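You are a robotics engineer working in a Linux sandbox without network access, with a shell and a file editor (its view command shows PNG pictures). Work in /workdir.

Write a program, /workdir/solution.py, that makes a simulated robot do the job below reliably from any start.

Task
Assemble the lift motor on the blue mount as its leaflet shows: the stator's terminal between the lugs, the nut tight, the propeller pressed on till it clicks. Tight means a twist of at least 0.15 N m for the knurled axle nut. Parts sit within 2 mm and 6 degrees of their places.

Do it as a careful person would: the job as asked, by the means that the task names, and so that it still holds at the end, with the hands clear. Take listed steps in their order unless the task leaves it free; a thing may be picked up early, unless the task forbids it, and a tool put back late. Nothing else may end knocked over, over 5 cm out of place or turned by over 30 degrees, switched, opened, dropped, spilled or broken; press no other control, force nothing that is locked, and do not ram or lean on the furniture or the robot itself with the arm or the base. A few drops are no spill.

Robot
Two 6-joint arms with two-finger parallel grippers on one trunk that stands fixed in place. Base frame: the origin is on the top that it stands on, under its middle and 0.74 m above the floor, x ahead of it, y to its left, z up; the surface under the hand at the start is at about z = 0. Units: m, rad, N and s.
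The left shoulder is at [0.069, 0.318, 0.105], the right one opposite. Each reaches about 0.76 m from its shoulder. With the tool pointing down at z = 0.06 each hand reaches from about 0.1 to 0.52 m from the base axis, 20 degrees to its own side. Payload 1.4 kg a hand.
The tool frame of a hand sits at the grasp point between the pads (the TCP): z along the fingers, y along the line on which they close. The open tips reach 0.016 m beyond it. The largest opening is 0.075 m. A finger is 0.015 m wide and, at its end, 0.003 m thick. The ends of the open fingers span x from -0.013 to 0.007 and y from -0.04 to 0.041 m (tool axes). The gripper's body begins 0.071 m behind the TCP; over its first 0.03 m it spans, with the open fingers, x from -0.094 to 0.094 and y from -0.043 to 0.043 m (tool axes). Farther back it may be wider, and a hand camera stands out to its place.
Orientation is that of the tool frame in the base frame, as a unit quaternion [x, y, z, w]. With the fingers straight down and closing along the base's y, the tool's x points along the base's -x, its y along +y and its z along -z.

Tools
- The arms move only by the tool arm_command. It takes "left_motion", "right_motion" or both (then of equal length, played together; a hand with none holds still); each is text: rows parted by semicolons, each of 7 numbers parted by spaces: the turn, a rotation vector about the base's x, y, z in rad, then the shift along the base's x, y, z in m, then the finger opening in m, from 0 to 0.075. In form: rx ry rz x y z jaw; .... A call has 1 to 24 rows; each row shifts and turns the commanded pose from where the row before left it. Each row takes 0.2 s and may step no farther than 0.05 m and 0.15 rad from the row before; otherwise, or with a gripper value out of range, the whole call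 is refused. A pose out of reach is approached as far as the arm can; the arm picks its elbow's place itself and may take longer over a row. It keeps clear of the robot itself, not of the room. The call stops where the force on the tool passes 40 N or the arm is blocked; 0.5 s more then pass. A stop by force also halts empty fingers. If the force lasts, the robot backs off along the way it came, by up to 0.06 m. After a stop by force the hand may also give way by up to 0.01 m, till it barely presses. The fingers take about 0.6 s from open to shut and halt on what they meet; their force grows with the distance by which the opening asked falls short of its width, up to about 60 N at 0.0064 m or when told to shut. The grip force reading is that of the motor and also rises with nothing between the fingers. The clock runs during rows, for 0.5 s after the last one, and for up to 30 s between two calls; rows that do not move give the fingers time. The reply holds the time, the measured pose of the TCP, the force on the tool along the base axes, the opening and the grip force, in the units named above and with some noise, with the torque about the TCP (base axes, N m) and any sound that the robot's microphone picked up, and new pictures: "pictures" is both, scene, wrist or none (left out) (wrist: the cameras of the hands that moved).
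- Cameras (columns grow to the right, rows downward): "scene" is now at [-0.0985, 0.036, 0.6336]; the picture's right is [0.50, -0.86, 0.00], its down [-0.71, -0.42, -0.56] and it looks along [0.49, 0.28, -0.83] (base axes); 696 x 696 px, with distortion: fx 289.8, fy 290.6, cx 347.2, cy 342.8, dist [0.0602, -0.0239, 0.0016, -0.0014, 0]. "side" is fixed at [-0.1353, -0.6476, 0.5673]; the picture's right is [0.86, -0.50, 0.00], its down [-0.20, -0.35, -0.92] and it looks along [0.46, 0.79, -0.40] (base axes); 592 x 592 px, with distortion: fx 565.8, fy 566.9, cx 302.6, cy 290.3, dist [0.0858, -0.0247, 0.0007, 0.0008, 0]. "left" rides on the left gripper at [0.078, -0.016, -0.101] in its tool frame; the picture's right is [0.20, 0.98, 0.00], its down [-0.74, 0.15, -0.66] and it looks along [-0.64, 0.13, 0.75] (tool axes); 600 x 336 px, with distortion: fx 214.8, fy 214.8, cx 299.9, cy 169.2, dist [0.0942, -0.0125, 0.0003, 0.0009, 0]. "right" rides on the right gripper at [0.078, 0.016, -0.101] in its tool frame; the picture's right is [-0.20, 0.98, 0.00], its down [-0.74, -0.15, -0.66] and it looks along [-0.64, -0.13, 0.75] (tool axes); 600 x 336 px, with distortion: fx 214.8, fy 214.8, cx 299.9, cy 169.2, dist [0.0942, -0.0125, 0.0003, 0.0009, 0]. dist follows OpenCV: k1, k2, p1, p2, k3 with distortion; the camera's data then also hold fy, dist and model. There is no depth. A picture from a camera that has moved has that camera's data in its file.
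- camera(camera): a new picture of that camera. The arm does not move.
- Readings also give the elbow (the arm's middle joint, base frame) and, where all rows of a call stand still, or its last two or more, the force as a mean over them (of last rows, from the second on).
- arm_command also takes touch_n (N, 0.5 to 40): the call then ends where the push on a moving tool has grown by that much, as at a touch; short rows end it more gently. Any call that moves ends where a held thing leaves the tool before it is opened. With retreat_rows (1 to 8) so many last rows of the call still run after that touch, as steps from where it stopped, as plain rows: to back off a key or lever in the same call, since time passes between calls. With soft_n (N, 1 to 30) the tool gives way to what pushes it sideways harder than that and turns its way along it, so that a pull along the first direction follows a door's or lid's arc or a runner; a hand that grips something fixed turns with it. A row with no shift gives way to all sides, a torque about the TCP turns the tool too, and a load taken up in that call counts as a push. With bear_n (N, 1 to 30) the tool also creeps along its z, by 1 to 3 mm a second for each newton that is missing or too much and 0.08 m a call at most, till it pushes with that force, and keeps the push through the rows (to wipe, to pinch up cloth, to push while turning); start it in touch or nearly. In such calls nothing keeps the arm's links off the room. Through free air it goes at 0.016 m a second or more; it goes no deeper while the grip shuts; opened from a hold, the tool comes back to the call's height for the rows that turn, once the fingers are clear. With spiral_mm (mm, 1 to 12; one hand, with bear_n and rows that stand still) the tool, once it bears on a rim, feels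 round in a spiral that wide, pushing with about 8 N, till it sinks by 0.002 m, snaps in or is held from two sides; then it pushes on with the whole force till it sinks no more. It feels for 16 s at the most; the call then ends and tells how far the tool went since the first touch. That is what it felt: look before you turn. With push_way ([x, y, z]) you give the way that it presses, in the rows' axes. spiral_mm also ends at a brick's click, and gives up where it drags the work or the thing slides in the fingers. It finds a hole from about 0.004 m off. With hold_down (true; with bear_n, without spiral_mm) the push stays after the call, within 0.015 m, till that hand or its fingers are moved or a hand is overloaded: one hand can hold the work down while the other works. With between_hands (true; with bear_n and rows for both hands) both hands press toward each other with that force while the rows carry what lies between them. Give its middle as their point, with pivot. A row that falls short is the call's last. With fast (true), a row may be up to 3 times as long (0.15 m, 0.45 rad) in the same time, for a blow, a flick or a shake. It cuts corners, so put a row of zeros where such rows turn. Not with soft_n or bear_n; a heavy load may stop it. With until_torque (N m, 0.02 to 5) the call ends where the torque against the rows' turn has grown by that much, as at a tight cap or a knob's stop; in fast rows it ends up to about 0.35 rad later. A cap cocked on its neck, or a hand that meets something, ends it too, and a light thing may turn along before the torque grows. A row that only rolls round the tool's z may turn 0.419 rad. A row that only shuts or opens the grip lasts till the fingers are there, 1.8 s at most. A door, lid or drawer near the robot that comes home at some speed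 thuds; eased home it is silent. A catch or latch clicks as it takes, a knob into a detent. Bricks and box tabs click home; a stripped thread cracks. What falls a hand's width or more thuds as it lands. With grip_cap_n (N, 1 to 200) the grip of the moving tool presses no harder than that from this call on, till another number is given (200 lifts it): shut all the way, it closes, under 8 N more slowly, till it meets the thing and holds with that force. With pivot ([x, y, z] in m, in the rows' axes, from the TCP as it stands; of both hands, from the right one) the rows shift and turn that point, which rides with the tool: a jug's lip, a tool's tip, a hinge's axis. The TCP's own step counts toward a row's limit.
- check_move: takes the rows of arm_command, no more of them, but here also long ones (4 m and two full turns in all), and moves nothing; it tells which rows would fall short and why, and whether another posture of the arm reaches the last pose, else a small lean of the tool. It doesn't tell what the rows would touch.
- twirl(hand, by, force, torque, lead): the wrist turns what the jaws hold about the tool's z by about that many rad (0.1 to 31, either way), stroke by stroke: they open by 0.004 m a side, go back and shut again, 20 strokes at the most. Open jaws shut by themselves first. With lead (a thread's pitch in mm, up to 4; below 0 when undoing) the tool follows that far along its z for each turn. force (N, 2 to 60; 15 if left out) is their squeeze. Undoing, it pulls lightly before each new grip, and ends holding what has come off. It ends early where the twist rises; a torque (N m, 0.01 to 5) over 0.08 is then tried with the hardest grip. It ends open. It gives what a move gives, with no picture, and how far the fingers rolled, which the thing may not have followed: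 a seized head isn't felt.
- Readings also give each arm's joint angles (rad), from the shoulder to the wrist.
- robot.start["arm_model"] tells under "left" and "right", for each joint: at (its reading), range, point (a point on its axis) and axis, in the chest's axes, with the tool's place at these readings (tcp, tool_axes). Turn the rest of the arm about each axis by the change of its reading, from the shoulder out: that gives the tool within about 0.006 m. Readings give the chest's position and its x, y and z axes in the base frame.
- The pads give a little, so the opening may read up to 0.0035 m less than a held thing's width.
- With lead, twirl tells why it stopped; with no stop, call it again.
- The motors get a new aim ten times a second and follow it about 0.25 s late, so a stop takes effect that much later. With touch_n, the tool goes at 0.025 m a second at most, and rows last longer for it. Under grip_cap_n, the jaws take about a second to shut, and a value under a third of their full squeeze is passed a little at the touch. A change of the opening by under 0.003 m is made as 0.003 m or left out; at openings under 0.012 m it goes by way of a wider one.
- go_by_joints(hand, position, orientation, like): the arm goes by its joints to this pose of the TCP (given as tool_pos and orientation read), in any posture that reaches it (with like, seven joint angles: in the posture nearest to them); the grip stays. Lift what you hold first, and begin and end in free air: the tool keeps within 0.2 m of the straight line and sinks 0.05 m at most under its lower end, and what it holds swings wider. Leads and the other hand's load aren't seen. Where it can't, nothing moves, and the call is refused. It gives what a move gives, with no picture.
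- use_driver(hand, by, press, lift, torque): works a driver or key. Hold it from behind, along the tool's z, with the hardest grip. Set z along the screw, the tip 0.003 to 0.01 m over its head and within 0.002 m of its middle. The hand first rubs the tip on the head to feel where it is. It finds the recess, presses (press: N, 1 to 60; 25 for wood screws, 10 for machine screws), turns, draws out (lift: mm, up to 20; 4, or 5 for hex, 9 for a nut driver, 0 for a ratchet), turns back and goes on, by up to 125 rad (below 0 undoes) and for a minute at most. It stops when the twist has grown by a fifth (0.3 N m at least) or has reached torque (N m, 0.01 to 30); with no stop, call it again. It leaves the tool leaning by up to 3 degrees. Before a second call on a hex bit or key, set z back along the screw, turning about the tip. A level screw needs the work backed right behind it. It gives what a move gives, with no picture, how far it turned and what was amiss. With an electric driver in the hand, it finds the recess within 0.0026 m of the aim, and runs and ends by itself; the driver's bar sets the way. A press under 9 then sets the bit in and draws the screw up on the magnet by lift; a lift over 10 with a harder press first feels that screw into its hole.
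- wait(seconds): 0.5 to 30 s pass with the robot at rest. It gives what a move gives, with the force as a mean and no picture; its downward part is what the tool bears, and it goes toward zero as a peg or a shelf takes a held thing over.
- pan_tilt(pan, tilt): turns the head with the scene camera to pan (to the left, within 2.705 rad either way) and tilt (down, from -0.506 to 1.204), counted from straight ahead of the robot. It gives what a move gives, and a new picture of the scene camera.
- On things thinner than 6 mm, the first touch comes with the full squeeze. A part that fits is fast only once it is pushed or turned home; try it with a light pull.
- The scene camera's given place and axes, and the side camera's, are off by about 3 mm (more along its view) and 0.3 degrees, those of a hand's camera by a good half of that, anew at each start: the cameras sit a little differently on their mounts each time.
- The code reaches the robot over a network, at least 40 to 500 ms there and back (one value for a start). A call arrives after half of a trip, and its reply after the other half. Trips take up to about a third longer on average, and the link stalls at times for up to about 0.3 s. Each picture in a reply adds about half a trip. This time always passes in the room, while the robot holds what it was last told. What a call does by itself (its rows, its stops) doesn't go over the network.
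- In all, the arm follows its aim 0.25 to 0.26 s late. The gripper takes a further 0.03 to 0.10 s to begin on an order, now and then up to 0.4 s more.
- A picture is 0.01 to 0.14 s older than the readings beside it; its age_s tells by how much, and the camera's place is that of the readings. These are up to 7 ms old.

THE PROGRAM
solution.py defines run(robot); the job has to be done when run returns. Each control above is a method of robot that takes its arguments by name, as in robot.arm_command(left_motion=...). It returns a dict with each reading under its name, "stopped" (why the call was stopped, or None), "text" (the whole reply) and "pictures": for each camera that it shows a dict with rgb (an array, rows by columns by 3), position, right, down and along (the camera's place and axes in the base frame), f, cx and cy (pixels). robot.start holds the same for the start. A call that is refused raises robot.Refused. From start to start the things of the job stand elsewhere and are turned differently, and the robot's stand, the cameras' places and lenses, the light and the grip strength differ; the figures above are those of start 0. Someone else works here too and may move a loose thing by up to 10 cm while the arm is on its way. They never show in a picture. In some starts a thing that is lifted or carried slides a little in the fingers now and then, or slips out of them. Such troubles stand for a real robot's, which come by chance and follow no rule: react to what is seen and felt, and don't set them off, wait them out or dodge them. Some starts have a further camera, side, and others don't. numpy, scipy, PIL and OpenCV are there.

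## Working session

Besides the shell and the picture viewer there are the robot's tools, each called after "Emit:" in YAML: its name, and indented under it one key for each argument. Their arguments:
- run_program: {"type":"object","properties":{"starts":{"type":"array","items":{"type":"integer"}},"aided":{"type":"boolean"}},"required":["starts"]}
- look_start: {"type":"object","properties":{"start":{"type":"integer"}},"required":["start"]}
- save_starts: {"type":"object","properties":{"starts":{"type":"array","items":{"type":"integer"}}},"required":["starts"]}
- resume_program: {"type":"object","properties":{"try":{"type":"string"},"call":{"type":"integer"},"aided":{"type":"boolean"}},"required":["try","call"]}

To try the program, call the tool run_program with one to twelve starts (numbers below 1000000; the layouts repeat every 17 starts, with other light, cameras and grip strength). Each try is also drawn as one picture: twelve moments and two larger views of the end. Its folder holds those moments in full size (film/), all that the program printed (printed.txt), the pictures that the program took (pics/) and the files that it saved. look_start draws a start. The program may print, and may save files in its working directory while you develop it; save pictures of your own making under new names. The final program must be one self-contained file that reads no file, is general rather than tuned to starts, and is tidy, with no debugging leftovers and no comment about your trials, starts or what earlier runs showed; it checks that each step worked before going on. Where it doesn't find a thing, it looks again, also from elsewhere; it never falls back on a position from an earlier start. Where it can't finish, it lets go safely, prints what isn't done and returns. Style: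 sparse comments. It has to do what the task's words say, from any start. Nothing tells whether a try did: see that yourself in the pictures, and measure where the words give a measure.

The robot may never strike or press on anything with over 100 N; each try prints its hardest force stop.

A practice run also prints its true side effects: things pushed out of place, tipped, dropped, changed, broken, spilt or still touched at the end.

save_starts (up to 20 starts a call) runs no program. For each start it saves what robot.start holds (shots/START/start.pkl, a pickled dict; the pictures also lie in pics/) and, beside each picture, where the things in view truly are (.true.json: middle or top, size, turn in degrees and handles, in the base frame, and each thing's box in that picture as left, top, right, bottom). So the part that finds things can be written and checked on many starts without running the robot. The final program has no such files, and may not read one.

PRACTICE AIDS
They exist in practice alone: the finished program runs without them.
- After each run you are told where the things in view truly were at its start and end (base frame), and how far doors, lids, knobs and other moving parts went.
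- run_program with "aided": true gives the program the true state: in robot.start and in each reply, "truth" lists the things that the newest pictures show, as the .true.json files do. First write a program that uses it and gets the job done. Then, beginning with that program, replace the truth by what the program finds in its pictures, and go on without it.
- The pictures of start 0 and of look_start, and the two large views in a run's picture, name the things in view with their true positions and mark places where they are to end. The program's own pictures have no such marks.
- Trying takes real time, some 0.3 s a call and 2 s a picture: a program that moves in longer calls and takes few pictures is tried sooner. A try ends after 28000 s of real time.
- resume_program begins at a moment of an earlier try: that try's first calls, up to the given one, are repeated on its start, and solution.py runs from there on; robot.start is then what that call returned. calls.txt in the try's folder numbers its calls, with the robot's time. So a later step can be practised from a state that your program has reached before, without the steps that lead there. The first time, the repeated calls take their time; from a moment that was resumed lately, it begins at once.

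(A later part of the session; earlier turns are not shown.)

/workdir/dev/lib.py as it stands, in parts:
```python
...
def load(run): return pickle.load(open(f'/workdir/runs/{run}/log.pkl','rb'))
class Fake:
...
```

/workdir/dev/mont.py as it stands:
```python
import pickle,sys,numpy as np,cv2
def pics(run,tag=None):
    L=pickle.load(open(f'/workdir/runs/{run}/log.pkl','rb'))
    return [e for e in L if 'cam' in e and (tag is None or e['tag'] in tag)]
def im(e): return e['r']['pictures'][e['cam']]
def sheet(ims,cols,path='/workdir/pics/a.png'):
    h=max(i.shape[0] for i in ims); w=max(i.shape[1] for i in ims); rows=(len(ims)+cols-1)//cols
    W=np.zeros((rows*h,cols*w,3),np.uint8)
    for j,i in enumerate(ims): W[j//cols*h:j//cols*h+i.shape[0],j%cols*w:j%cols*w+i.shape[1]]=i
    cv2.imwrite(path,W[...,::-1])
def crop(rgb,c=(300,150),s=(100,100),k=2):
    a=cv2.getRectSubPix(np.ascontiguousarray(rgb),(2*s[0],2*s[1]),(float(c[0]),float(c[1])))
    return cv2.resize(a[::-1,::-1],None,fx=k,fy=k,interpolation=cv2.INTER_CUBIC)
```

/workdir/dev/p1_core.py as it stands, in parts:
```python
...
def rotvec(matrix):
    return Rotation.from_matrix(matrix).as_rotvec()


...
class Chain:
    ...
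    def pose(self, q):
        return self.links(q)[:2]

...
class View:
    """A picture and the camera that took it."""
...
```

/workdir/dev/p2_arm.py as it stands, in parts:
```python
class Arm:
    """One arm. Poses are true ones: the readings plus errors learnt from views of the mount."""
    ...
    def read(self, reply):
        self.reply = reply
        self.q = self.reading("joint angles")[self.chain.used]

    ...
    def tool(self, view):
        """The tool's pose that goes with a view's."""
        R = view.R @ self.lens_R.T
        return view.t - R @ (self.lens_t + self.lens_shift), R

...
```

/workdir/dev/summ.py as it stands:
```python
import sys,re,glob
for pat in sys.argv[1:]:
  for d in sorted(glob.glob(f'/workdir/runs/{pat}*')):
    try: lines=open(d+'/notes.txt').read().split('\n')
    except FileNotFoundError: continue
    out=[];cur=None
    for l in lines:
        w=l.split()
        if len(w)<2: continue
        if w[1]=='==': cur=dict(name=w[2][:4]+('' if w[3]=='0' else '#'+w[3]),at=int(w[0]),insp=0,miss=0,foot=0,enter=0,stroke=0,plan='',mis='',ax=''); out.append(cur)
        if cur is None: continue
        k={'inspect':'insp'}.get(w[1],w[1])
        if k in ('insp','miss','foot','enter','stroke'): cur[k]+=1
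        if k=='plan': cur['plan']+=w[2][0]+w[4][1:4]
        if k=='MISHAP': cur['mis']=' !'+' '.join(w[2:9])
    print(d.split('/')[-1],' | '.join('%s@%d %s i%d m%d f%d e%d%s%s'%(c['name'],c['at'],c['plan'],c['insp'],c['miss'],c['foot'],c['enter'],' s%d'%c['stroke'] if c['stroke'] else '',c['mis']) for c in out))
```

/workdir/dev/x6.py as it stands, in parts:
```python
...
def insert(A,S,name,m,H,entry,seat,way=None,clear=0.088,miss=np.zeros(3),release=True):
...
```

```bash
cd /workdir && sed -n 330,610p dev/p8_job.py
```

```text
        R, self.heading = plan
        found, held = self.straddle(found, R)
        arm.grip(0)
        note("grip", arm.gap)
        if not self.grips():
            raise Mishap("the fingers didn't close on it")
        held.top[1] = arm.middle
        self.held, self.unsure = held, shape.plain and not self.over_axle(found)
        if not self.over_axle(found):
            self.taken = found, heading_of(R)
        if shape in (BEARING, SPACER):
            self.pegs.append([*found.top[:2], 0.007, 0.024])
        self.regard(arm.look())

    def lift(self):
        arm, found = self.arm, self.last_seen
        p, R = arm.pose()
        if self.step.shape is PROPELLER and not self.over_axle(found):
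            # A blade may lie under the mount's flange.
            offset = (found.top - self.mount.centre) * [1, 1, 0]
            away = offset - found.way * np.clip(offset @ found.way, -0.14, 0.14)
            if norm(away) < 0.06:
                p = p + UP * 0.006
                self.move(arm, p, R, step=0.004)
                p = p + away * (0.068 / norm(away) - 1)
                self.move(arm, p, R, step=0.01)
        self.move(arm, p + UP * 0.02, R, step=0.007, rest=0)

    def upright(self):
        """The tool's axes that hold the part upright and turned as the leaflet shows."""
        R = attitude(self.heading, 0)
        R = tilted(R @ self.held.axis).T @ R
        return R if self.held.way is None else rot(UP * self.misturn(R @ self.held.way)) @ R

    def misturn(self, way):
        return wrap(self.mount.yaw + np.pi - bearing_of(way), np.pi if self.step.shape is PROPELLER else 2 * np.pi)

    def gauge(self):
        """The held part's foot from the mount's middle, and how far the arm's own figure for it is off."""
        view = self.sight()
        self.regard(view)
        p, R = self.arm.tool(view)
        foot = p + R @ self.foot()
        note(" foot", view.support, foot - self.mount.centre, (R @ self.held.axis)[:2], true(self.step.shape, Place(foot)))
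        return foot - self.mount.centre, foot - self.foot_point()

    def foot_point(self):
        p, R = self.arm.pose()
        return p + R @ self.foot()

    def carry(self, foot, **options):
        R = self.upright()
        self.move(self.arm, self.mount.centre + foot - R @ self.foot(), R, rest=2, **options)

    def aim(self, height, slack, aside=0.0):
        """Bring the held part over the axle, allowing for the arc on which the shoulder will lower it."""
        arm, fine = self.arm, slack < 0.001
        for count in range(9):
            foot, error = self.gauge()
            miss = UP * height + arm.pose()[1][:, 1] * aside - foot
            miss[2] *= not -0.0055 < miss[2] < 0.0045
            arc = arm.levers(self.foot_point())[:, 1]
            miss += fine * (arc / arc[2] - UP) * (foot[2] + miss[2] - self.step.entry)
            askew = norm(rotvec(self.upright() @ arm.pose()[1].T) * [1, 1, 1.7 * (self.held.way is not None)])
            if fine and askew > 0.06 and count < 3 or norm(miss[:2]) > 0.006 or abs(miss[2]) > 0.01:
                self.carry(foot + miss - error, step=0.01)
            elif norm(miss) > slack * (1 + count / 10):
                arm.nudge(self.foot_point(), miss)
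            else:
                return error
        raise Mishap("it doesn't come to rest over the axle")

    def sink(self, level, depth):
        """Lower the held part by the shoulder alone, till it is `depth` below `level` or stands on something."""
        arm = self.arm
        start, height = arm.q, self.foot_point()[2]
        for target in level - np.arange(0.003, depth + 0.012, 0.004):
            goal = arm.q.copy()
            goal[1] = start[1] + (target - height) / arm.levers(self.foot_point())[2, 1]
            arm.follow(np.linspace(arm.q, goal, 3)[1:], free=False)
            note(" enter", self.foot_point() - self.mount.centre - UP * level, arm.reading("ft_force") / 1000)
            if not level - depth < self.foot_point()[2] < target + 0.009:
                return

    def enter(self, error):
        """Lower the part onto its guide. Tells whether that took it."""
        step, arm, start = self.step, self.arm, self.arm.q
        enough = 0.012 if self.unsure else min(0.006, 0.7 * (step.entry - step.release))
        self.sink(step.entry - error[2], enough)
        depth = step.entry - self.gauge()[0][2]
        if depth > enough * 0.7 and not self.unsure:
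            return True
        if step.shape.plain or self.tries:
            # It stands on the axle's end, which tells how far from the camera it really is.
            ray = self.held.top - arm.lens_t - arm.lens_shift
            self.held.top += ray * (depth - 0.0007) / (arm.pose()[1] @ ray)[2]
        self.unsure = False
        arm.follow([start], rest=2, free=False)
        return False

    def place(self):
        step, arm = self.step, self.arm
        R, clear, arm.heard = self.upright(), self.stack_top + 0.016, ""
        self.travel(arm, self.mount.centre + UP * clear - R @ self.foot(), R)
        error = self.gauge()[1]
        for count in range(5):
            if self.unsure:
                self.enter(self.aim(step.entry + 0.013, 0.0015, aside=0.004))
            elif not count and step.entry < self.stack_top:
                error = self.aim(clear, 0.003)
            if not count:
                self.carry(UP * (step.entry + 0.0075) - error, step=0.008)
            error = self.aim(step.entry + 0.007, 0.0007)
            if not self.unsure and self.enter(error):
                break
        else:
            raise Mishap("it doesn't go onto the axle")
        for extra in (0, 0.005, 0.01):
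            if self.foot_point()[2] + error[2] < step.release + 0.002:
                break
            self.carry(UP * (step.release - extra) - error, step=0.006, free=False)
            note(" lower", self.foot_point() + error - self.mount.centre, arm.reading("ft_force") / 1000)
        if step.shape is PROPELLER:
            self.click()
        self.let_go()

    def click(self):
        arm = self.arm
        for force in (14, 20, 26, 32):
            arm.press(self.foot_point(), force)
            note(" press", self.foot_point() - self.mount.centre, arm.reading("ft_force") / 1000, arm.heard)
            self.check_hold()
            self.clicked = "snap" in arm.heard or "click" in arm.heard
            if self.clicked:
                return
        arm.relax()
        raise Mishap("it doesn't click")

    def release(self):
        arm, opening = self.arm, 2 * self.step.shape.radius + 0.014
        arm.relax()
        arm.grip(opening)
        if arm.gap < opening - 0.005:
            # The fingers press on something round them: ease off, or it would hold the hand.
            arm.grip(arm.gap - 0.003)

    def let_go(self):
        self.last_seen, self.held = self.held.moved(*self.arm.pose()), None
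        self.release()
        p, R = self.arm.pose()
        self.move(self.arm, np.r_[p[:2], max(self.stack_top, self.last_seen.top[2]) + 0.04], R, step=0.012)

    def put_back(self):
        """Set the held part down where it was taken, or beside its peg."""
        taken, self.heading = self.taken
        foot = taken.top - UP * self.step.shape.height
        if self.step.shape in (BEARING, SPACER):
            foot += flat(bearing_of(self.mount.centre - foot)) * 0.025
        R = attitude(self.heading, 0)
        R = tilted(R @ self.held.axis).T @ R
        self.travel(self.arm, foot + UP * 0.008 - R @ self.foot(), R)
        self.sink(foot[2], 0.02)
        self.let_go()

    def tighten(self, nut):
        """Screw the nut down stroke by stroke, until it has stood the twist twice in a row."""
        step, arm, swing, stops = self.step, self.left, 1.1, 0
        self.use(arm)
        R = attitude(arm.outward(nut.top) + swing, 0)
        nut = self.straddle(nut, R)[0]
        for _ in range(32):
            low = nut.top[2] < step.top + 0.003
            arm.grip(0)
            if not self.grips():
                raise Mishap("the fingers didn't close on it")
            p, turned = arm.pose()
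            arm.move(p - UP * 0.0005, rot(-2 * swing * UP) @ turned, twist=0.04 if low else 0.13, free=False,
                     until_torque=0.22)
            stops = stops + 1 if low and "torque" in str(arm.reply["stopped"]) else 0
            note("stroke", nut.top - self.mount.centre, arm.q[5], arm.reading("moment")[2], arm.reading("ft_force") / 1000, stops)
            self.release()
            if stops > 1:
                return self.rise(arm)
            self.move(arm, p, R, rest=2)
            nut = self.settle(nut, R, 0, 0.003)[0]
        raise Mishap("it doesn't come tight")

    def examine(self):
        """The part on the axle, or None if it isn't there."""
        step, seen = self.step, self.last_seen
        if not seen or norm((seen.top - self.mount.centre)[:2]) > 0.012:
            return None
        arm = self.arm
        for roll in (0, 0.8, -0.8):
            if roll or norm((arm.pose()[0] - self.mount.centre)[:2]) > 0.02:
                heading = arm.outward(self.mount.centre) + roll
                self.travel(arm, self.mount.centre + UP * max(self.cruising_height(arm), step.top + 0.04),
                            attitude(heading, 0.1))
            found = self.on_axle(self.sight(), Place(UP * step.top, UP, seen.way))
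            if found:
                return found
        return None

    def fit(self):
        """Work on the present step, from wherever it was left, until the part is seen in its place."""
        step = self.step
        if self.held and self.tries % 3 == 2:
            self.put_back()
        for _ in range(3):
            if not self.held:
                found = self.examine()
                if found and step.shape is NUT and found.top[2] < step.release + NUT.height + 0.002:
                    return self.tighten(found)
                if found and found.top[2] < step.top + 0.003 and (step.shape is not PROPELLER or self.clicked):
                    if found.way is None or abs(self.misturn(found.way)) < 0.08:
                        return
                self.take(found or self.find())
                if self.clicked:
                    self.carry(self.foot_point() - self.mount.centre, free=False)
                    self.let_go()
                    continue
                self.lift()
            self.place()
        raise Mishap("it doesn't sit in its place")

    def recover(self):
        self.arm.relax()
        with suppress(Mishap):
            self.check_hold()
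        if not self.held and self.arm.gap < self.step.opening - 0.004:
            self.arm.grip(self.step.opening)
        self.rise(self.arm)

    def assemble(self):
        self.find_mount()
        for arm in self.by_reach(self.mount.centre):
            with suppress(Mishap):
                self.use(arm)
        for step in STEPS:
            self.last_seen = None
            for self.tries in range(7):
                try:
                    note("==", step.shape.name, self.tries)
                    if self.tries:
                        self.recover()
                    self.fit()
                    break
                except Mishap as mishap:
                    note("MISHAP", mishap)
                    reason = mishap
            else:
                raise Trouble(f"{step.shape.name}: {reason}")
            self.done.append(step)

    def withdraw(self):
        """Leave the hands empty and clear of the work."""
        with suppress(Mishap, self.robot.Refused):
            if self.held:
                self.put_back()
        for arm in self.arms:
            with suppress(Mishap, self.robot.Refused):
                if self.held and arm is self.arm:
                    self.let_go()
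                self.park(arm)


def run(robot):
    robot = Spy(robot)  # debug
    job = Job(robot)
    JOB[:] = [job]  # debug
    try:
        job.assemble()
        print("The lift motor is assembled.")
    except (Trouble, Mishap, robot.Refused) as trouble:
        print(f"Not done: {', '.join(step.shape.name for step in STEPS[len(job.done):])} ({trouble}).")
    finally:  # debug
        dump(robot)  # debug
    job.withdraw()
```

```bash
cd /workdir && ls runs | tail -12; ls runs/017* | head -30; python dev/summ.py 017 015; cat /tmp/d5.py; cat /tmp/d4.py
```

```text
014_start1
015_start1
015_start2
016_start1
016_start4
016_start5
016_start7
017_start10
017_start4
017_start5
017_start7
018_start4
runs/017_start10:
calls.txt
film
film.png
log.pkl
notes.txt
pics
printed.txt
solution.py

runs/017_start4:
calls.txt
film
film.png
log.pkl
notes.txt
pics
printed.txt
solution.py

runs/017_start5:
calls.txt
film
film.png
log.pkl
notes.txt
pics
printed.txt
solution.py

017_start10 bear@19 r.25 i1 m6 f4 e2 | spac@54 r.25 i1 m2 f7 e5 | bear@88 r.25 i1 m4 f7 e3 | stat@125 r.25 i1 m2 f7 e2 | bell@157 r.47 i1 m2 f7 e2 !the mount isn't in sight | bell#1@188  i0 m0 f0 e0 !the mount isn't in sight | bell#2@190  i0 m0 f0 e0 !the mount isn't in sight | bell#3@192  i0 m0 f0 e0 !the mount isn't in sight | bell#4@194  i0 m0 f0 e0 !the mount isn't in sight | bell#5@196  i0 m0 f0 e0 !the mount isn't in sight | bell#6@198  i0 m0 f0 e0 !the mount isn't in sight
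017_start4 bear@19 r.25 i1 m3 f27 e19 !it doesn't go onto the axle | bear#1@102  i0 m0 f11 e6 | spac@134 r.25 i1 m3 f10 e6 | bear@178 r.25 i1 m4 f5 e4 | stat@213 r.25 i2 m3 f9 e2 | bell@255 r.35 i1 m5 f6 e3 | nut@294 r.25 i1 m42 f10 e5 s19 | prop@509 l.15 i1 m2 f5 e2
017_start5 bear@10 l.03 i1 m2 f5 e2 | spac@39 l.03 i1 m4 f8 e5 | bear@79 l.03 i1 m4 f4 e2 | stat@109 l.03 i1 m4 f8 e2 | bell@145 l.03 i1 m3 f6 e2 | nut@176 l.03 i1 m35 f9 e4 s19 | prop@373 l.03l.03 i1 m4 f7 e2 !it isn't on the axle | prop#1@414  i0 m0 f0 e0
017_start7 bear@14 l.03 i1 m5 f8 e2 | spac@54 l.03 i1 m3 f8 e5 | bear@92 l.03 i1 m4 f4 e3 | stat@123 l.03 i1 m2 f8 e2 | bell@155 l.03 i1 m3 f5 e2 | nut@184 l.03 i1 m0 f0 e0 !it isn't where it was | nut#1@194 l.03 i1 m28 f7 e5 s19 | prop@376 l.03 i1 m3 f5 e3
015_start1 bear@19 r.25 i1 m3 f5 e3 | spac@50 r.25 i1 m4 f10 e7 | bear@97 r.25 i1 m4 f9 e3 | stat@139 r.15 i1 m2 f5 e2 | bell@166 r.25 i1 m4 f11 e3 | nut@213 r.25 i1 m4 f11 e16 !it doesn't go onto the axle | nut#1@265  i0 m28 f9 e5 s19 | prop@440 l.15 i1 m3 f8 e2
015_start2 bear@10 l.03 i1 m3 f10 e6 | spac@53 l.03 i1 m2 f6 e2 | bear@83 l.03 i1 m2 f4 e2 | stat@109 l.03 i3 m3 f6 e2 | bell@145 l.03 i1 m2 f4 e2 | nut@171 l.03 i1 m25 f4 e1 s19 | prop@330 l.03 i1 m2 f5 e2
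import sys; sys.path.insert(0,'/workdir/dev')
from lib import *
np.set_printoptions(precision=1)
seqs=[]
for run in '017_start4 017_start5 017_start10 017_start7 015_start1 015_start2'.split():
    L=load(run); arms={s:Arm(Fake(L[0]['r']),s) for s in ('left','right')}
    for s,A in arms.items():
        seq=[];prev=A.q;cprev=A.q
        for i,e in enumerate(L):
            if e.get('side')!=s: continue
            A.read(e['r'])
            if e['r']['stopped'] or 'out of reach' in e['r']['text']: seq.append(None); prev=cprev=A.q; continue
            cs=np.r_[[cprev],e['cmd']]; d=np.diff(cs,axis=0); cprev=cs[-1]
            sign=np.array([np.sign(d[np.abs(d[:,j])>1e-3,j][-1]) if (np.abs(d[:,j])>1e-3).any() else 0 for j in range(6)])
            ok=(sign*(A.q-prev)>0.003)&(np.abs(d[-1]).max()<1e-9); prev=A.q
            if any(k in e['tag'] for k in ('sink','press','grip','relax','carry<place','release','enter')) or e['tag'].endswith(':tighten') and 'until_torque' in e['kw'] or e.get('goal') is None: continue
            if len(e['cmd'])>24: continue
            seq.append((np.linalg.inv(A.chain.jacobian(A.q)),A.chain.loads(A.q),sign,ok,cs[-1]-A.q,e['goal']-A.q,'nudge' in e['tag']))
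        if len(seq)>40: seqs.append((run+s[0],seq))
def band(W,k3=0): return np.array([0.005,0.004+0.0027*abs(W[1]),0.019*(1-k3)+k3*0.0055*abs(W[2]),0.0125,0.0098,0.012])
def replay(sb=0.003,sp=0.002,sr=0.004,ss=0.15,qb=0.0007,qp=0,noise=(4,6,7,5,4,8),k3=0,show=False):
    R=[];O=[]
    for name,seq in seqs:
        P0=np.diag(np.r_[[sp]*3,[sr]*3,[sb]*6,[ss]*6]**2); P=P0.copy(); x=np.r_[np.zeros(12),np.ones(6)]; Q=np.diag(np.r_[[qp]*3,[0]*3,[qb]*6,[0.003]*6]**2)
        for it in seq:
            if it is None: x[:6]=0; P[:6]=P0[:6]; P[:,:6]=P0[:,:6]; continue
            Ji,W,sign,ok,y,old,n=it
            H=np.c_[Ji,np.eye(6),np.diag(sign*band(W,k3))]; r=y-H@x
            R.append(np.where(ok,r,np.nan)); O.append(np.where(ok,old,np.nan))
            H=H[ok]; K=P@H.T@np.linalg.inv(H@P@H.T+np.diag((np.array(noise)[ok]*1e-3)**2)); x=x+K@np.clip(r[ok],-0.025,0.025); P=P-K@H@P+Q
        if show: print(name,x[:6]*1e3,x[6:12]*1e3,x[12:]*10)
    f=lambda A:np.nanmean(np.abs(A),0)*1e3
    return f(R),f(O)
print(replay(show=True))
for kw in (dict(sp=0,sr=0,qb=0.002),dict(qb=0.0003),dict(qb=0.0015),dict(sb=0.006),dict(ss=0.3),dict(k3=1),dict(qp=0.0002),dict(sr=0)): print(kw,replay(**kw)[0])
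import sys,re,glob; sys.path.insert(0,'/workdir/dev')
from lib import *
for run in sys.argv[1:]:
    L=load(run); lines=open(f'/workdir/runs/{run}/notes.txt').read().split('\n'); out=[]
    for k,l in enumerate(lines):
        m=re.match(r'(\d+)  foot \d+ \[(.*?)\] \[(.*?)\]',l)
        if not m or not any(' enter ' in x for x in lines[k-2:k]): continue
        i=int(m[1]); e=L[i]; step=STEPS[e['done']]; f=np.array(m[2].split(),float); ax=np.array(m[3].split(),float)/1e3
        v=View(e['r']['pictures'][e['cam']]); way=flat(bearing_of(np.r_[e['mount'][0][:2],0]-v.t))[:2]; side=np.array([-way[1],way[0]])
        d=step.entry*1e3-f[2]; c=f[:2]+ax*step.shape.height*1e3*(0.5 if step.shape is not PROPELLER else 0.2)
        out.append('%s%s%.1f(%+.1f %+.1f)'%(step.shape.name[:3],'=' if d>(2.2 if step.shape is NUT else 4) else '#',d,c@way,c@side))
    print(run,' '.join(out))
```

View /workdir/start0/pics/000_scene.png

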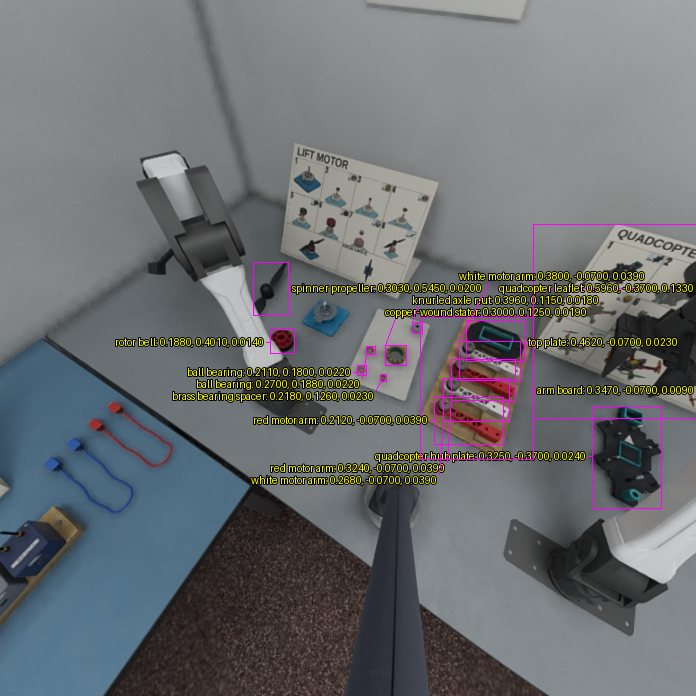

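```bash
cd /workdir && cat > /tmp/l1.py <<'E'
import sys; sys.path.insert(0,'/workdir/dev')
from lib import *
np.set_printoptions(precision=2)
for run in '017_start4 017_start5 017_start10 015_start1'.split():
    L=load(run); S=L[0]['r']
    for s in ('left','right'):
        A=Arm(Fake(S),s); v=View(S['pictures'][s])
        Rr=Rotation.from_quat(S[s+'_orientation']).as_matrix()
        print(run,s,'lens_t',A.lens_t*1e3,'from reading',A.chain.tool.T@(v.t-S[s+'_tool_pos'])*1e3,'tcp-read',(A.chain.tcp-S[s+'_tool_pos'])*1e3, 'chain(q)-read',(A.chain.pose(A.q)[0]-S[s+'_tool_pos'])*1e3,'at-q',(A.chain.at-A.q)*1e3)
        D=[];E=[];F=[]
        for e in L[1:]:
            if 'left_joint angles' in e['r']:
                A.read(e['r']); F.append(A.chain.pose(A.q)[0]-e['r'][s+'_tool_pos'])
            if e.get('cam')==s:
                v=View(e['r']['pictures'][s]); p,R=A.chain.pose(A.q); D.append(R.T@(v.t-p)); E.append(rotvec(A.lens_R@(R.T@v.R).T))
        if D: print('    med',np.median(D,0)*1e3,np.std(D,0)*1e3,np.median(E,0)*1e3,'chain-read',np.median(F,0)*1e3,np.std(F,0)*1e3, 'first4',np.median(D[:4],0)*1e3)
E
python /tmp/l1.py
```

```text
017_start4 left lens_t [  77.23  -16.06 -101.18] from reading [  77.53  -15.86 -101.18] tcp-read [-0.3  0.2  0. ] chain(q)-read [-0.31  0.54  0.3 ] at-q [ 1.34  0.45  0.62 -0.64  0.71  0.22]
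    med [  77.22  -16.39 -101.29] [0.28 0.38 0.26] [0.09 0.06 0.71] chain-read [-0.28  0.14  0.1 ] [0.22 0.22 0.23] first4 [  77.38  -15.78 -101.13]
017_start4 right lens_t [ 76.94  15.54 -99.79] from reading [ 77.24  15.64 -99.69] tcp-read [-0.3  0.1 -0.1] chain(q)-read [-0.17  0.26 -0.3 ] at-q [-0.05 -0.53 -0.04  0.54  0.67 -0.8 ]
    med [ 77.84  15.27 -99.93] [0.46 0.44 0.34] [0.64 0.31 0.04] chain-read [-0.22  0.12  0.07] [0.25 0.24 0.24] first4 [ 78.19  15.65 -99.95]
017_start5 left lens_t [  77.34  -16.28 -101.18] from reading [  77.44  -16.38 -101.08] tcp-read [-0.1 -0.1 -0.1] chain(q)-read [0.01 0.06 0.18] at-q [ 0.08  0.79  0.21  0.3  -0.63  0.57]
    med [  77.61  -16.28 -101.01] [0.27 0.21 0.18] [-0.11  0.23  0.4 ] chain-read [-0.19 -0.14  0.25] [0.23 0.22 0.2 ] first4 [  77.64  -16.35 -100.78]
017_start5 right lens_t [  78.05   16.12 -100.06] from reading [  78.25   16.22 -100.06] tcp-read [-0.2  0.1  0. ] chain(q)-read [-0.38  0.22 -0.17] at-q [-0.23 -0.21 -0.57 -0.24  0.5   0.84]
017_start10 left lens_t [  77.89  -16.31 -101.44] from reading [  77.99  -16.31 -101.44] tcp-read [-0.1  0.   0. ] chain(q)-read [-0.01  0.08  0.1 ] at-q [-0.1  -0.25  0.8  -0.38 -0.69  0.06]
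    med [  77.65  -16.41 -101.45] [0.14 0.12 0.29] [ 0.17 -0.07  0.81] chain-read [-0.04  0.08 -0.11] [0.13 0.17 0.2 ] first4 [  77.65  -16.41 -101.45]
017_start10 right lens_t [  78.06   16.33 -100.47] from reading [  77.86   16.23 -100.38] tcp-read [ 0.2 -0.1 -0.1] chain(q)-read [ 0.13 -0.26 -0.47] at-q [ 0.25 -0.88 -0.44  0.01 -0.1   1.34]
    med [  77.98   16.51 -100.42] [0.27 0.29 0.25] [-0.57 -0.78 -0.02] chain-read [ 0.03  0.02 -0.17] [0.26 0.25 0.31] first4 [  78.02   16.13 -100.04]
015_start1 left lens_t [  77.44  -16.31 -101.29] from reading [  77.64  -16.31 -101.29] tcp-read [-0.2  0.   0. ] chain(q)-read [-0.2  -0.02 -0.09] at-q [-0.05 -0.17 -0.14  0.14 -0.25 -0.99]
    med [  77.38  -16.56 -101.35] [0.27 0.38 0.24] [ 0.09 -0.18  0.77] chain-read [-0.12 -0.01 -0.11] [0.3  0.24 0.22] first4 [  77.15  -15.86 -101.18]
015_start1 right lens_t [  77.89   15.53 -100.06] from reading [ 77.99  15.52 -99.86] tcp-read [-0.1  0.  -0.2] chain(q)-read [-0.29 -0.11 -0.07] at-q [ 0.6   0.31 -0.01 -0.76  0.67  0.31]
    med [  78.52   16.12 -100.21] [0.25 0.26 0.26] [-0.34 -1.1   0.4 ] chain-read [-0.1  -0.13 -0.02] [0.24 0.21 0.24] first4 [  78.12   15.89 -100.03]
```

```bash
cd /workdir && sed -n 1,150p runs/017_start4/notes.txt | cut -c1-150 | grep -v "^[0-9]*  held" | head -120; python /tmp/d4.py 017_start4 017_start10 015_start1 017_start5 017_start7
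```

```text
1 mount 0.853 [362.0 50.0 0.0] 0.000
10 cal left [154, 166, 121, 96] [15.1 -27.4 25.1 -32.0 -5.9 -32.4 0.8 -0.2 -1.1 -5.7 -0.2 -0.4] [-1.2 0.4 1.6]
19 cal right [118, 143, 162, 109] [13.5 -6.2 6.4 -45.0 29.8 59.5 -0.0 -0.0 1.7 -15.1 -0.5 -0.5] [1.2 0.7 -3.2]
19 == bearing 0
22 inspect 0.840 0.865 [310.7 -100.9 23.5] None T(318 -97 z18-25 t0 y95.0)
22 plan right 1.000 0.250 0.000 0.000
25 measure 1.000 [313.5 -97.8 21.3] [0.3 0.3] None T(318 -97 z18-25 t0 y95.0)
25  miss [3.7 3.1 0.5]
27 measure 1.000 [313.9 -97.1 21.0] [0.1 0.3] None T(318 -97 z18-25 t0 y95.0)
27  miss [1.6 1.5 -0.3]
29 measure 0.981 [313.4 -96.2 21.0] [0.6 0.4] None T(318 -97 z18-25 t0 y95.0)
29  miss [-1.2 0.7 0.5]
30 grip 0.021
35  foot 128 [3.2 -5.3 81.6] [-1.9 5.1] T(369 44 z82-90 t1 y105.0)
37  foot 123 [0.9 -2.4 77.9] [0.5 2.1] T(367 47 z78-86 t1 y105.0)
39  foot 123 [0.5 1.4 76.4] [5.5 -15.0] T(366 50 z77-84 t1 y105.0)
41  foot 120 [-1.5 -0.5 75.3] [10.6 -4.9] T(364 48 z76-83 t1 y105.0)
43  foot 120 [1.3 0.4 74.3] [-1.0 -10.1] T(367 50 z75-82 t1 y105.0)
45  foot 121 [0.4 1.3 74.4] [3.2 -12.3] T(366 50 z75-82 t1 y105.0)
47  foot 119 [-0.2 0.8 73.8] [3.2 -10.1] T(366 50 z74-82 t1 y105.0)
48  enter [-1.5 0.5 0.3] [0.2 -0.9 2.6]
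49  enter [-1.8 0.3 -2.3] [-2.7 -2.4 3.2]
50  enter [-0.7 -0.1 -1.8] [-2.8 -4.1 2.8]
51  foot 110 [-1.3 -0.6 68.5] [13.5 -0.2] T(364 48 z69-77 t2 y105.0)
53  foot 120 [-0.9 -0.3 75.5] [-1.7 -12.2] T(365 49 z76-84 t1 y106.0)
55  foot 116 [1.4 1.3 76.0] [-14.7 -19.0] T(367 50 z77-84 t0 y105.0)
57  foot 117 [1.6 1.6 76.1] [-12.8 -20.1] T(367 51 z77-84 t0 y105.0)
59  foot 118 [1.0 0.8 75.0] [-10.6 -17.8] T(367 50 z76-83 t0 y105.0)
61  foot 118 [-0.9 1.4 74.4] [-4.0 -23.0] T(365 51 z75-83 t1 y106.0)
63  foot 115 [-1.7 -0.8 71.8] [0.5 -10.7] T(364 48 z73-80 t1 y106.0)
65  foot 119 [2.9 1.5 87.2] [-43.5 -41.8] T(368 50 z87-96 t2 y105.0)
67  foot 118 [-0.2 0.3 76.3] [-16.5 -25.0] T(365 49 z77-84 t1 y105.0)
68  enter [-2.6 -1.8 -1.9] [-0.2 -0.1 4.3]
69  enter [-2.6 -1.8 -1.9] [-0.8 -0.5 5.4]
70  enter [-2.4 -1.5 -2.2] [-3.4 -2.1 5.2]
71  enter [-3.3 -1.3 -2.8] [-1.3 -3.2 7.6]
72  foot 110 [-2.5 -2.2 68.4] [-1.3 -7.2] T(363 47 z69-77 t1 y105.0)
74  foot 117 [-2.1 -1.7 76.5] [-13.8 -21.1] T(364 47 z77-84 t1 y105.0)
76  foot 113 [0.9 0.5 76.9] [-28.0 -30.2] T(366 49 z78-85 t1 y105.0)
77  enter [-0.0 -0.4 -2.5] [0.3 0.7 4.6]
78  enter [-0.3 -0.0 -2.9] [-2.6 -2.3 4.8]
79  enter [-0.5 -0.3 -3.1] [-4.7 -4.3 4.7]
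80  enter [-0.4 -0.1 -3.2] [-5.1 -5.0 6.3]
81  foot 108 [-0.4 -1.0 68.3] [-14.3 -14.1] T(365 48 z69-76 t0 y105.0)
83  foot 113 [1.8 0.8 81.3] [-44.6 -38.6] T(367 50 z82-90 t2 y105.0)
85  foot 115 [0.5 0.9 81.3] [-34.5 -42.0] T(366 50 z82-90 t2 y105.0)
86  enter [-1.8 -1.0 -2.4] [-1.4 -0.9 4.2]
87  enter [-2.5 -1.1 -2.5] [-1.5 -1.4 5.6]
88  enter [-2.7 -0.5 -2.7] [-1.2 -0.8 6.6]
89  enter [-2.6 -0.4 -2.8] [-3.0 -4.0 5.8]
90  foot 109 [-2.1 -1.8 68.3] [-13.2 -16.5] T(364 47 z69-77 t1 y105.0)
92  foot 117 [-1.2 -0.6 88.1] [-41.8 -51.2] T(364 48 z88-97 t3 y106.0)
94  foot 113 [-2.3 -3.8 72.6] [-1.6 6.8] T(363 45 z73-81 t2 y105.0)
96  foot 123 [-0.2 0.7 79.5] [-11.8 -24.0] T(365 50 z80-88 t1 y106.0)
97  enter [-1.3 1.0 -2.8] [-1.6 -1.1 4.3]
98  enter [-1.6 0.6 -2.8] [-2.9 -1.2 3.1]
99  enter [-1.0 0.6 -2.7] [-3.9 -2.8 2.8]
100  enter [-1.0 0.8 -2.8] [-2.4 -1.2 5.2]
101  foot 111 [-1.3 -0.1 68.3] [2.6 -4.3] T(364 49 z69-77 t1 y105.0)
102 MISHAP it doesn't go onto the axle
102 == bearing 1
105  foot 128 [-2.0 -4.0 80.5] [1.2 11.2] T(364 45 z81-89 t2 y106.0)
107  foot 119 [-2.1 -2.4 75.9] [5.2 4.6] T(363 46 z76-84 t2 y105.0)
109  foot 121 [1.3 1.7 74.9] [-7.1 -12.9] T(367 51 z76-83 t1 y105.0)
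111  foot 124 [1.1 1.3 74.9] [-5.5 -9.5] T(367 50 z76-83 t1 y105.0)
113  foot 116 [-0.6 -0.8 72.5] [1.6 -2.7] T(365 48 z73-81 t1 y105.0)
115  foot 122 [1.7 2.0 80.8] [-15.9 -25.8] T(367 51 z82-89 t1 y105.0)
117  foot 124 [0.3 0.5 80.7] [-15.3 -21.6] T(366 49 z82-89 t1 y105.0)
118  enter [0.0 -0.6 -2.8] [0.7 -0.7 5.7]
119  enter [-0.7 0.0 -2.9] [-3.7 -3.4 1.5]
120  enter [-0.1 0.7 -2.1] [-5.6 -5.1 1.7]
121  enter [-0.5 0.3 -3.2] [-5.5 -5.6 2.4]
122  foot 112 [-0.7 -0.7 68.3] [9.1 6.3] T(365 48 z69-77 t2 y105.0)
124  foot 123 [-2.1 -2.6 79.0] [-5.3 -10.8] T(364 47 z79-86 t1 y105.0)
126  foot 118 [1.0 0.8 79.4] [-16.4 -22.8] T(367 50 z79-87 t1 y105.0)
127  enter [1.0 1.4 -3.4] [0.4 -0.1 1.9]
128  enter [0.7 0.6 -8.6] [-1.9 -2.3 1.8]
129  foot 108 [0.4 -0.1 61.6] [10.7 5.6] T(367 50 z62-69 t2 y105.0)
130  lower [0.0 1.8 43.1] [5.0 4.0 0.9]
134 axle 1.000 [0.0 -0.1 42.0] None T(367 50 z35-42 t0 y105.0)
134 axle 1.000 [0.0 -0.1 42.1] None T(367 50 z35-42 t0 y105.0)
134 axle 0.103 [0.0 -0.0 59.1] None T(367 50 z35-42 t0 y105.0)
134 == spacer 0
138 inspect 0.835 0.885 [257.1 -160.9 24.8] None T(264 -158 z18-28 t0 y95.0)
138 plan right 1.000 0.250 0.000 0.000
141 measure 0.885 [257.6 -159.6 25.5] [-0.0 -0.0] None T(264 -158 z18-28 t0 y95.0)
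141  miss [1.8 2.3 2.8]
143 measure 0.846 [257.6 -159.5 25.8] [-0.1 0.0] None T(264 -158 z18-28 t0 y95.0)
143  miss [0.5 1.9 1.4]
145 measure 1.000 [257.7 -159.1 25.5] [-0.2 -0.1] None T(264 -158 z18-28 t0 y95.0)
145  miss [0.9 0.1 1.0]
146 grip 0.012
151  foot 128 [2.8 -4.3 81.8] [32.5 4.4] T(370 47 z80-90 t1 y115.0)
152  foot 130 [2.7 -4.2 81.9] [31.7 4.7] T(370 47 z80-90 t1 y115.0)
154  foot 125 [-4.2 -0.6 83.3] [-4.8 1.8] T(364 50 z81-92 t1 y115.0)
156  foot 124 [-1.5 5.0 83.9] [-11.3 -20.7] T(366 56 z82-92 t2 y115.0)
158  foot 124 [-1.5 4.0 82.9] [-10.7 -16.8] T(366 55 z81-92 t2 y115.0)
160  foot 122 [-1.9 3.7 82.9] [-9.0 -14.7] T(366 55 z81-91 t1 y115.0)
161  enter [-2.7 3.1 0.9] [1.1 -0.2 3.9]
162  enter [-2.4 2.9 0.9] [-1.5 -2.1 4.4]
163  enter [-1.9 2.9 0.5] [-2.4 -2.8 4.5]
164  foot 113 [-2.2 2.2 70.8] [5.6 10.8] T(365 53 z69-79 t1 y115.0)
017_start4 bea#1.7(-1.2 +0.6) bea#1.8(-3.3 +0.6) bea#1.9(-1.1 -0.3) bea#1.9(-2.8 +0.5) bea#1.9(-0.9 +1.0) bea#1.9(-0.9 +0.1) bea=8.6(+0.2 -0.4) spa#-0.6(+0.3 +3.1) spa=9.5(-0.0 -0.4) bea=10.3(+0.9 -0.3) sta=5.9(-0.2 -0.0) bel=12.5(+0.3 -0.3) nut=2.3(-0.4 +3.2) nut=3.3(+1.5 -0.5) pro=6.5(-0.7 +0.0)
017_start10 bea=6.1(+1.2 -0.3) spa#-0.4(-0.8 +1.7) spa=9.3(+0.0 -0.3) bea=13.6(+1.0 -0.1) sta=6.0(+0.8 -0.6) bel=9.6(+0.7 -0.2)
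015_start1 bea=12.5(+1.4 +0.0) spa#3.6(-0.3 +0.4) spa=9.6(+0.7 +0.3) bea=9.1(+0.8 +0.3) sta=6.2(-0.4 +0.2) bel=14.1(+0.7 +0.1) nut#-5.2(+1.1 +0.4) nut#-5.1(+1.3 +0.6) nut#-5.0(+0.5 +0.4) nut#-4.9(+0.8 +0.7) nut#-4.8(+1.1 +0.7) nut=3.1(+1.0 +0.1) pro=6.4(+1.2 -0.2)
017_start5 bea=7.2(+0.4 +0.0) spa#-0.4(+0.7 +4.3) spa=8.1(+1.2 -0.1) bea=8.9(-0.2 -0.2) sta=5.5(-0.2 +0.1) bel=8.8(+0.5 -0.6) nut#1.8(-2.0 +4.0) nut=3.5(+0.4 +0.0) pro=7.7(-0.9 +0.7)
017_start7 bea=7.3(-0.3 -0.0) spa#0.6(-0.8 +4.0) spa=8.1(+0.3 -0.2) bea=10.2(+0.1 -0.3) sta=6.1(-0.1 -0.3) bel=7.6(+0.6 +0.2) nut#-0.7(+1.0 +3.3) nut=3.4(+0.0 -0.1) pro=11.6(-1.2 -1.1)
```

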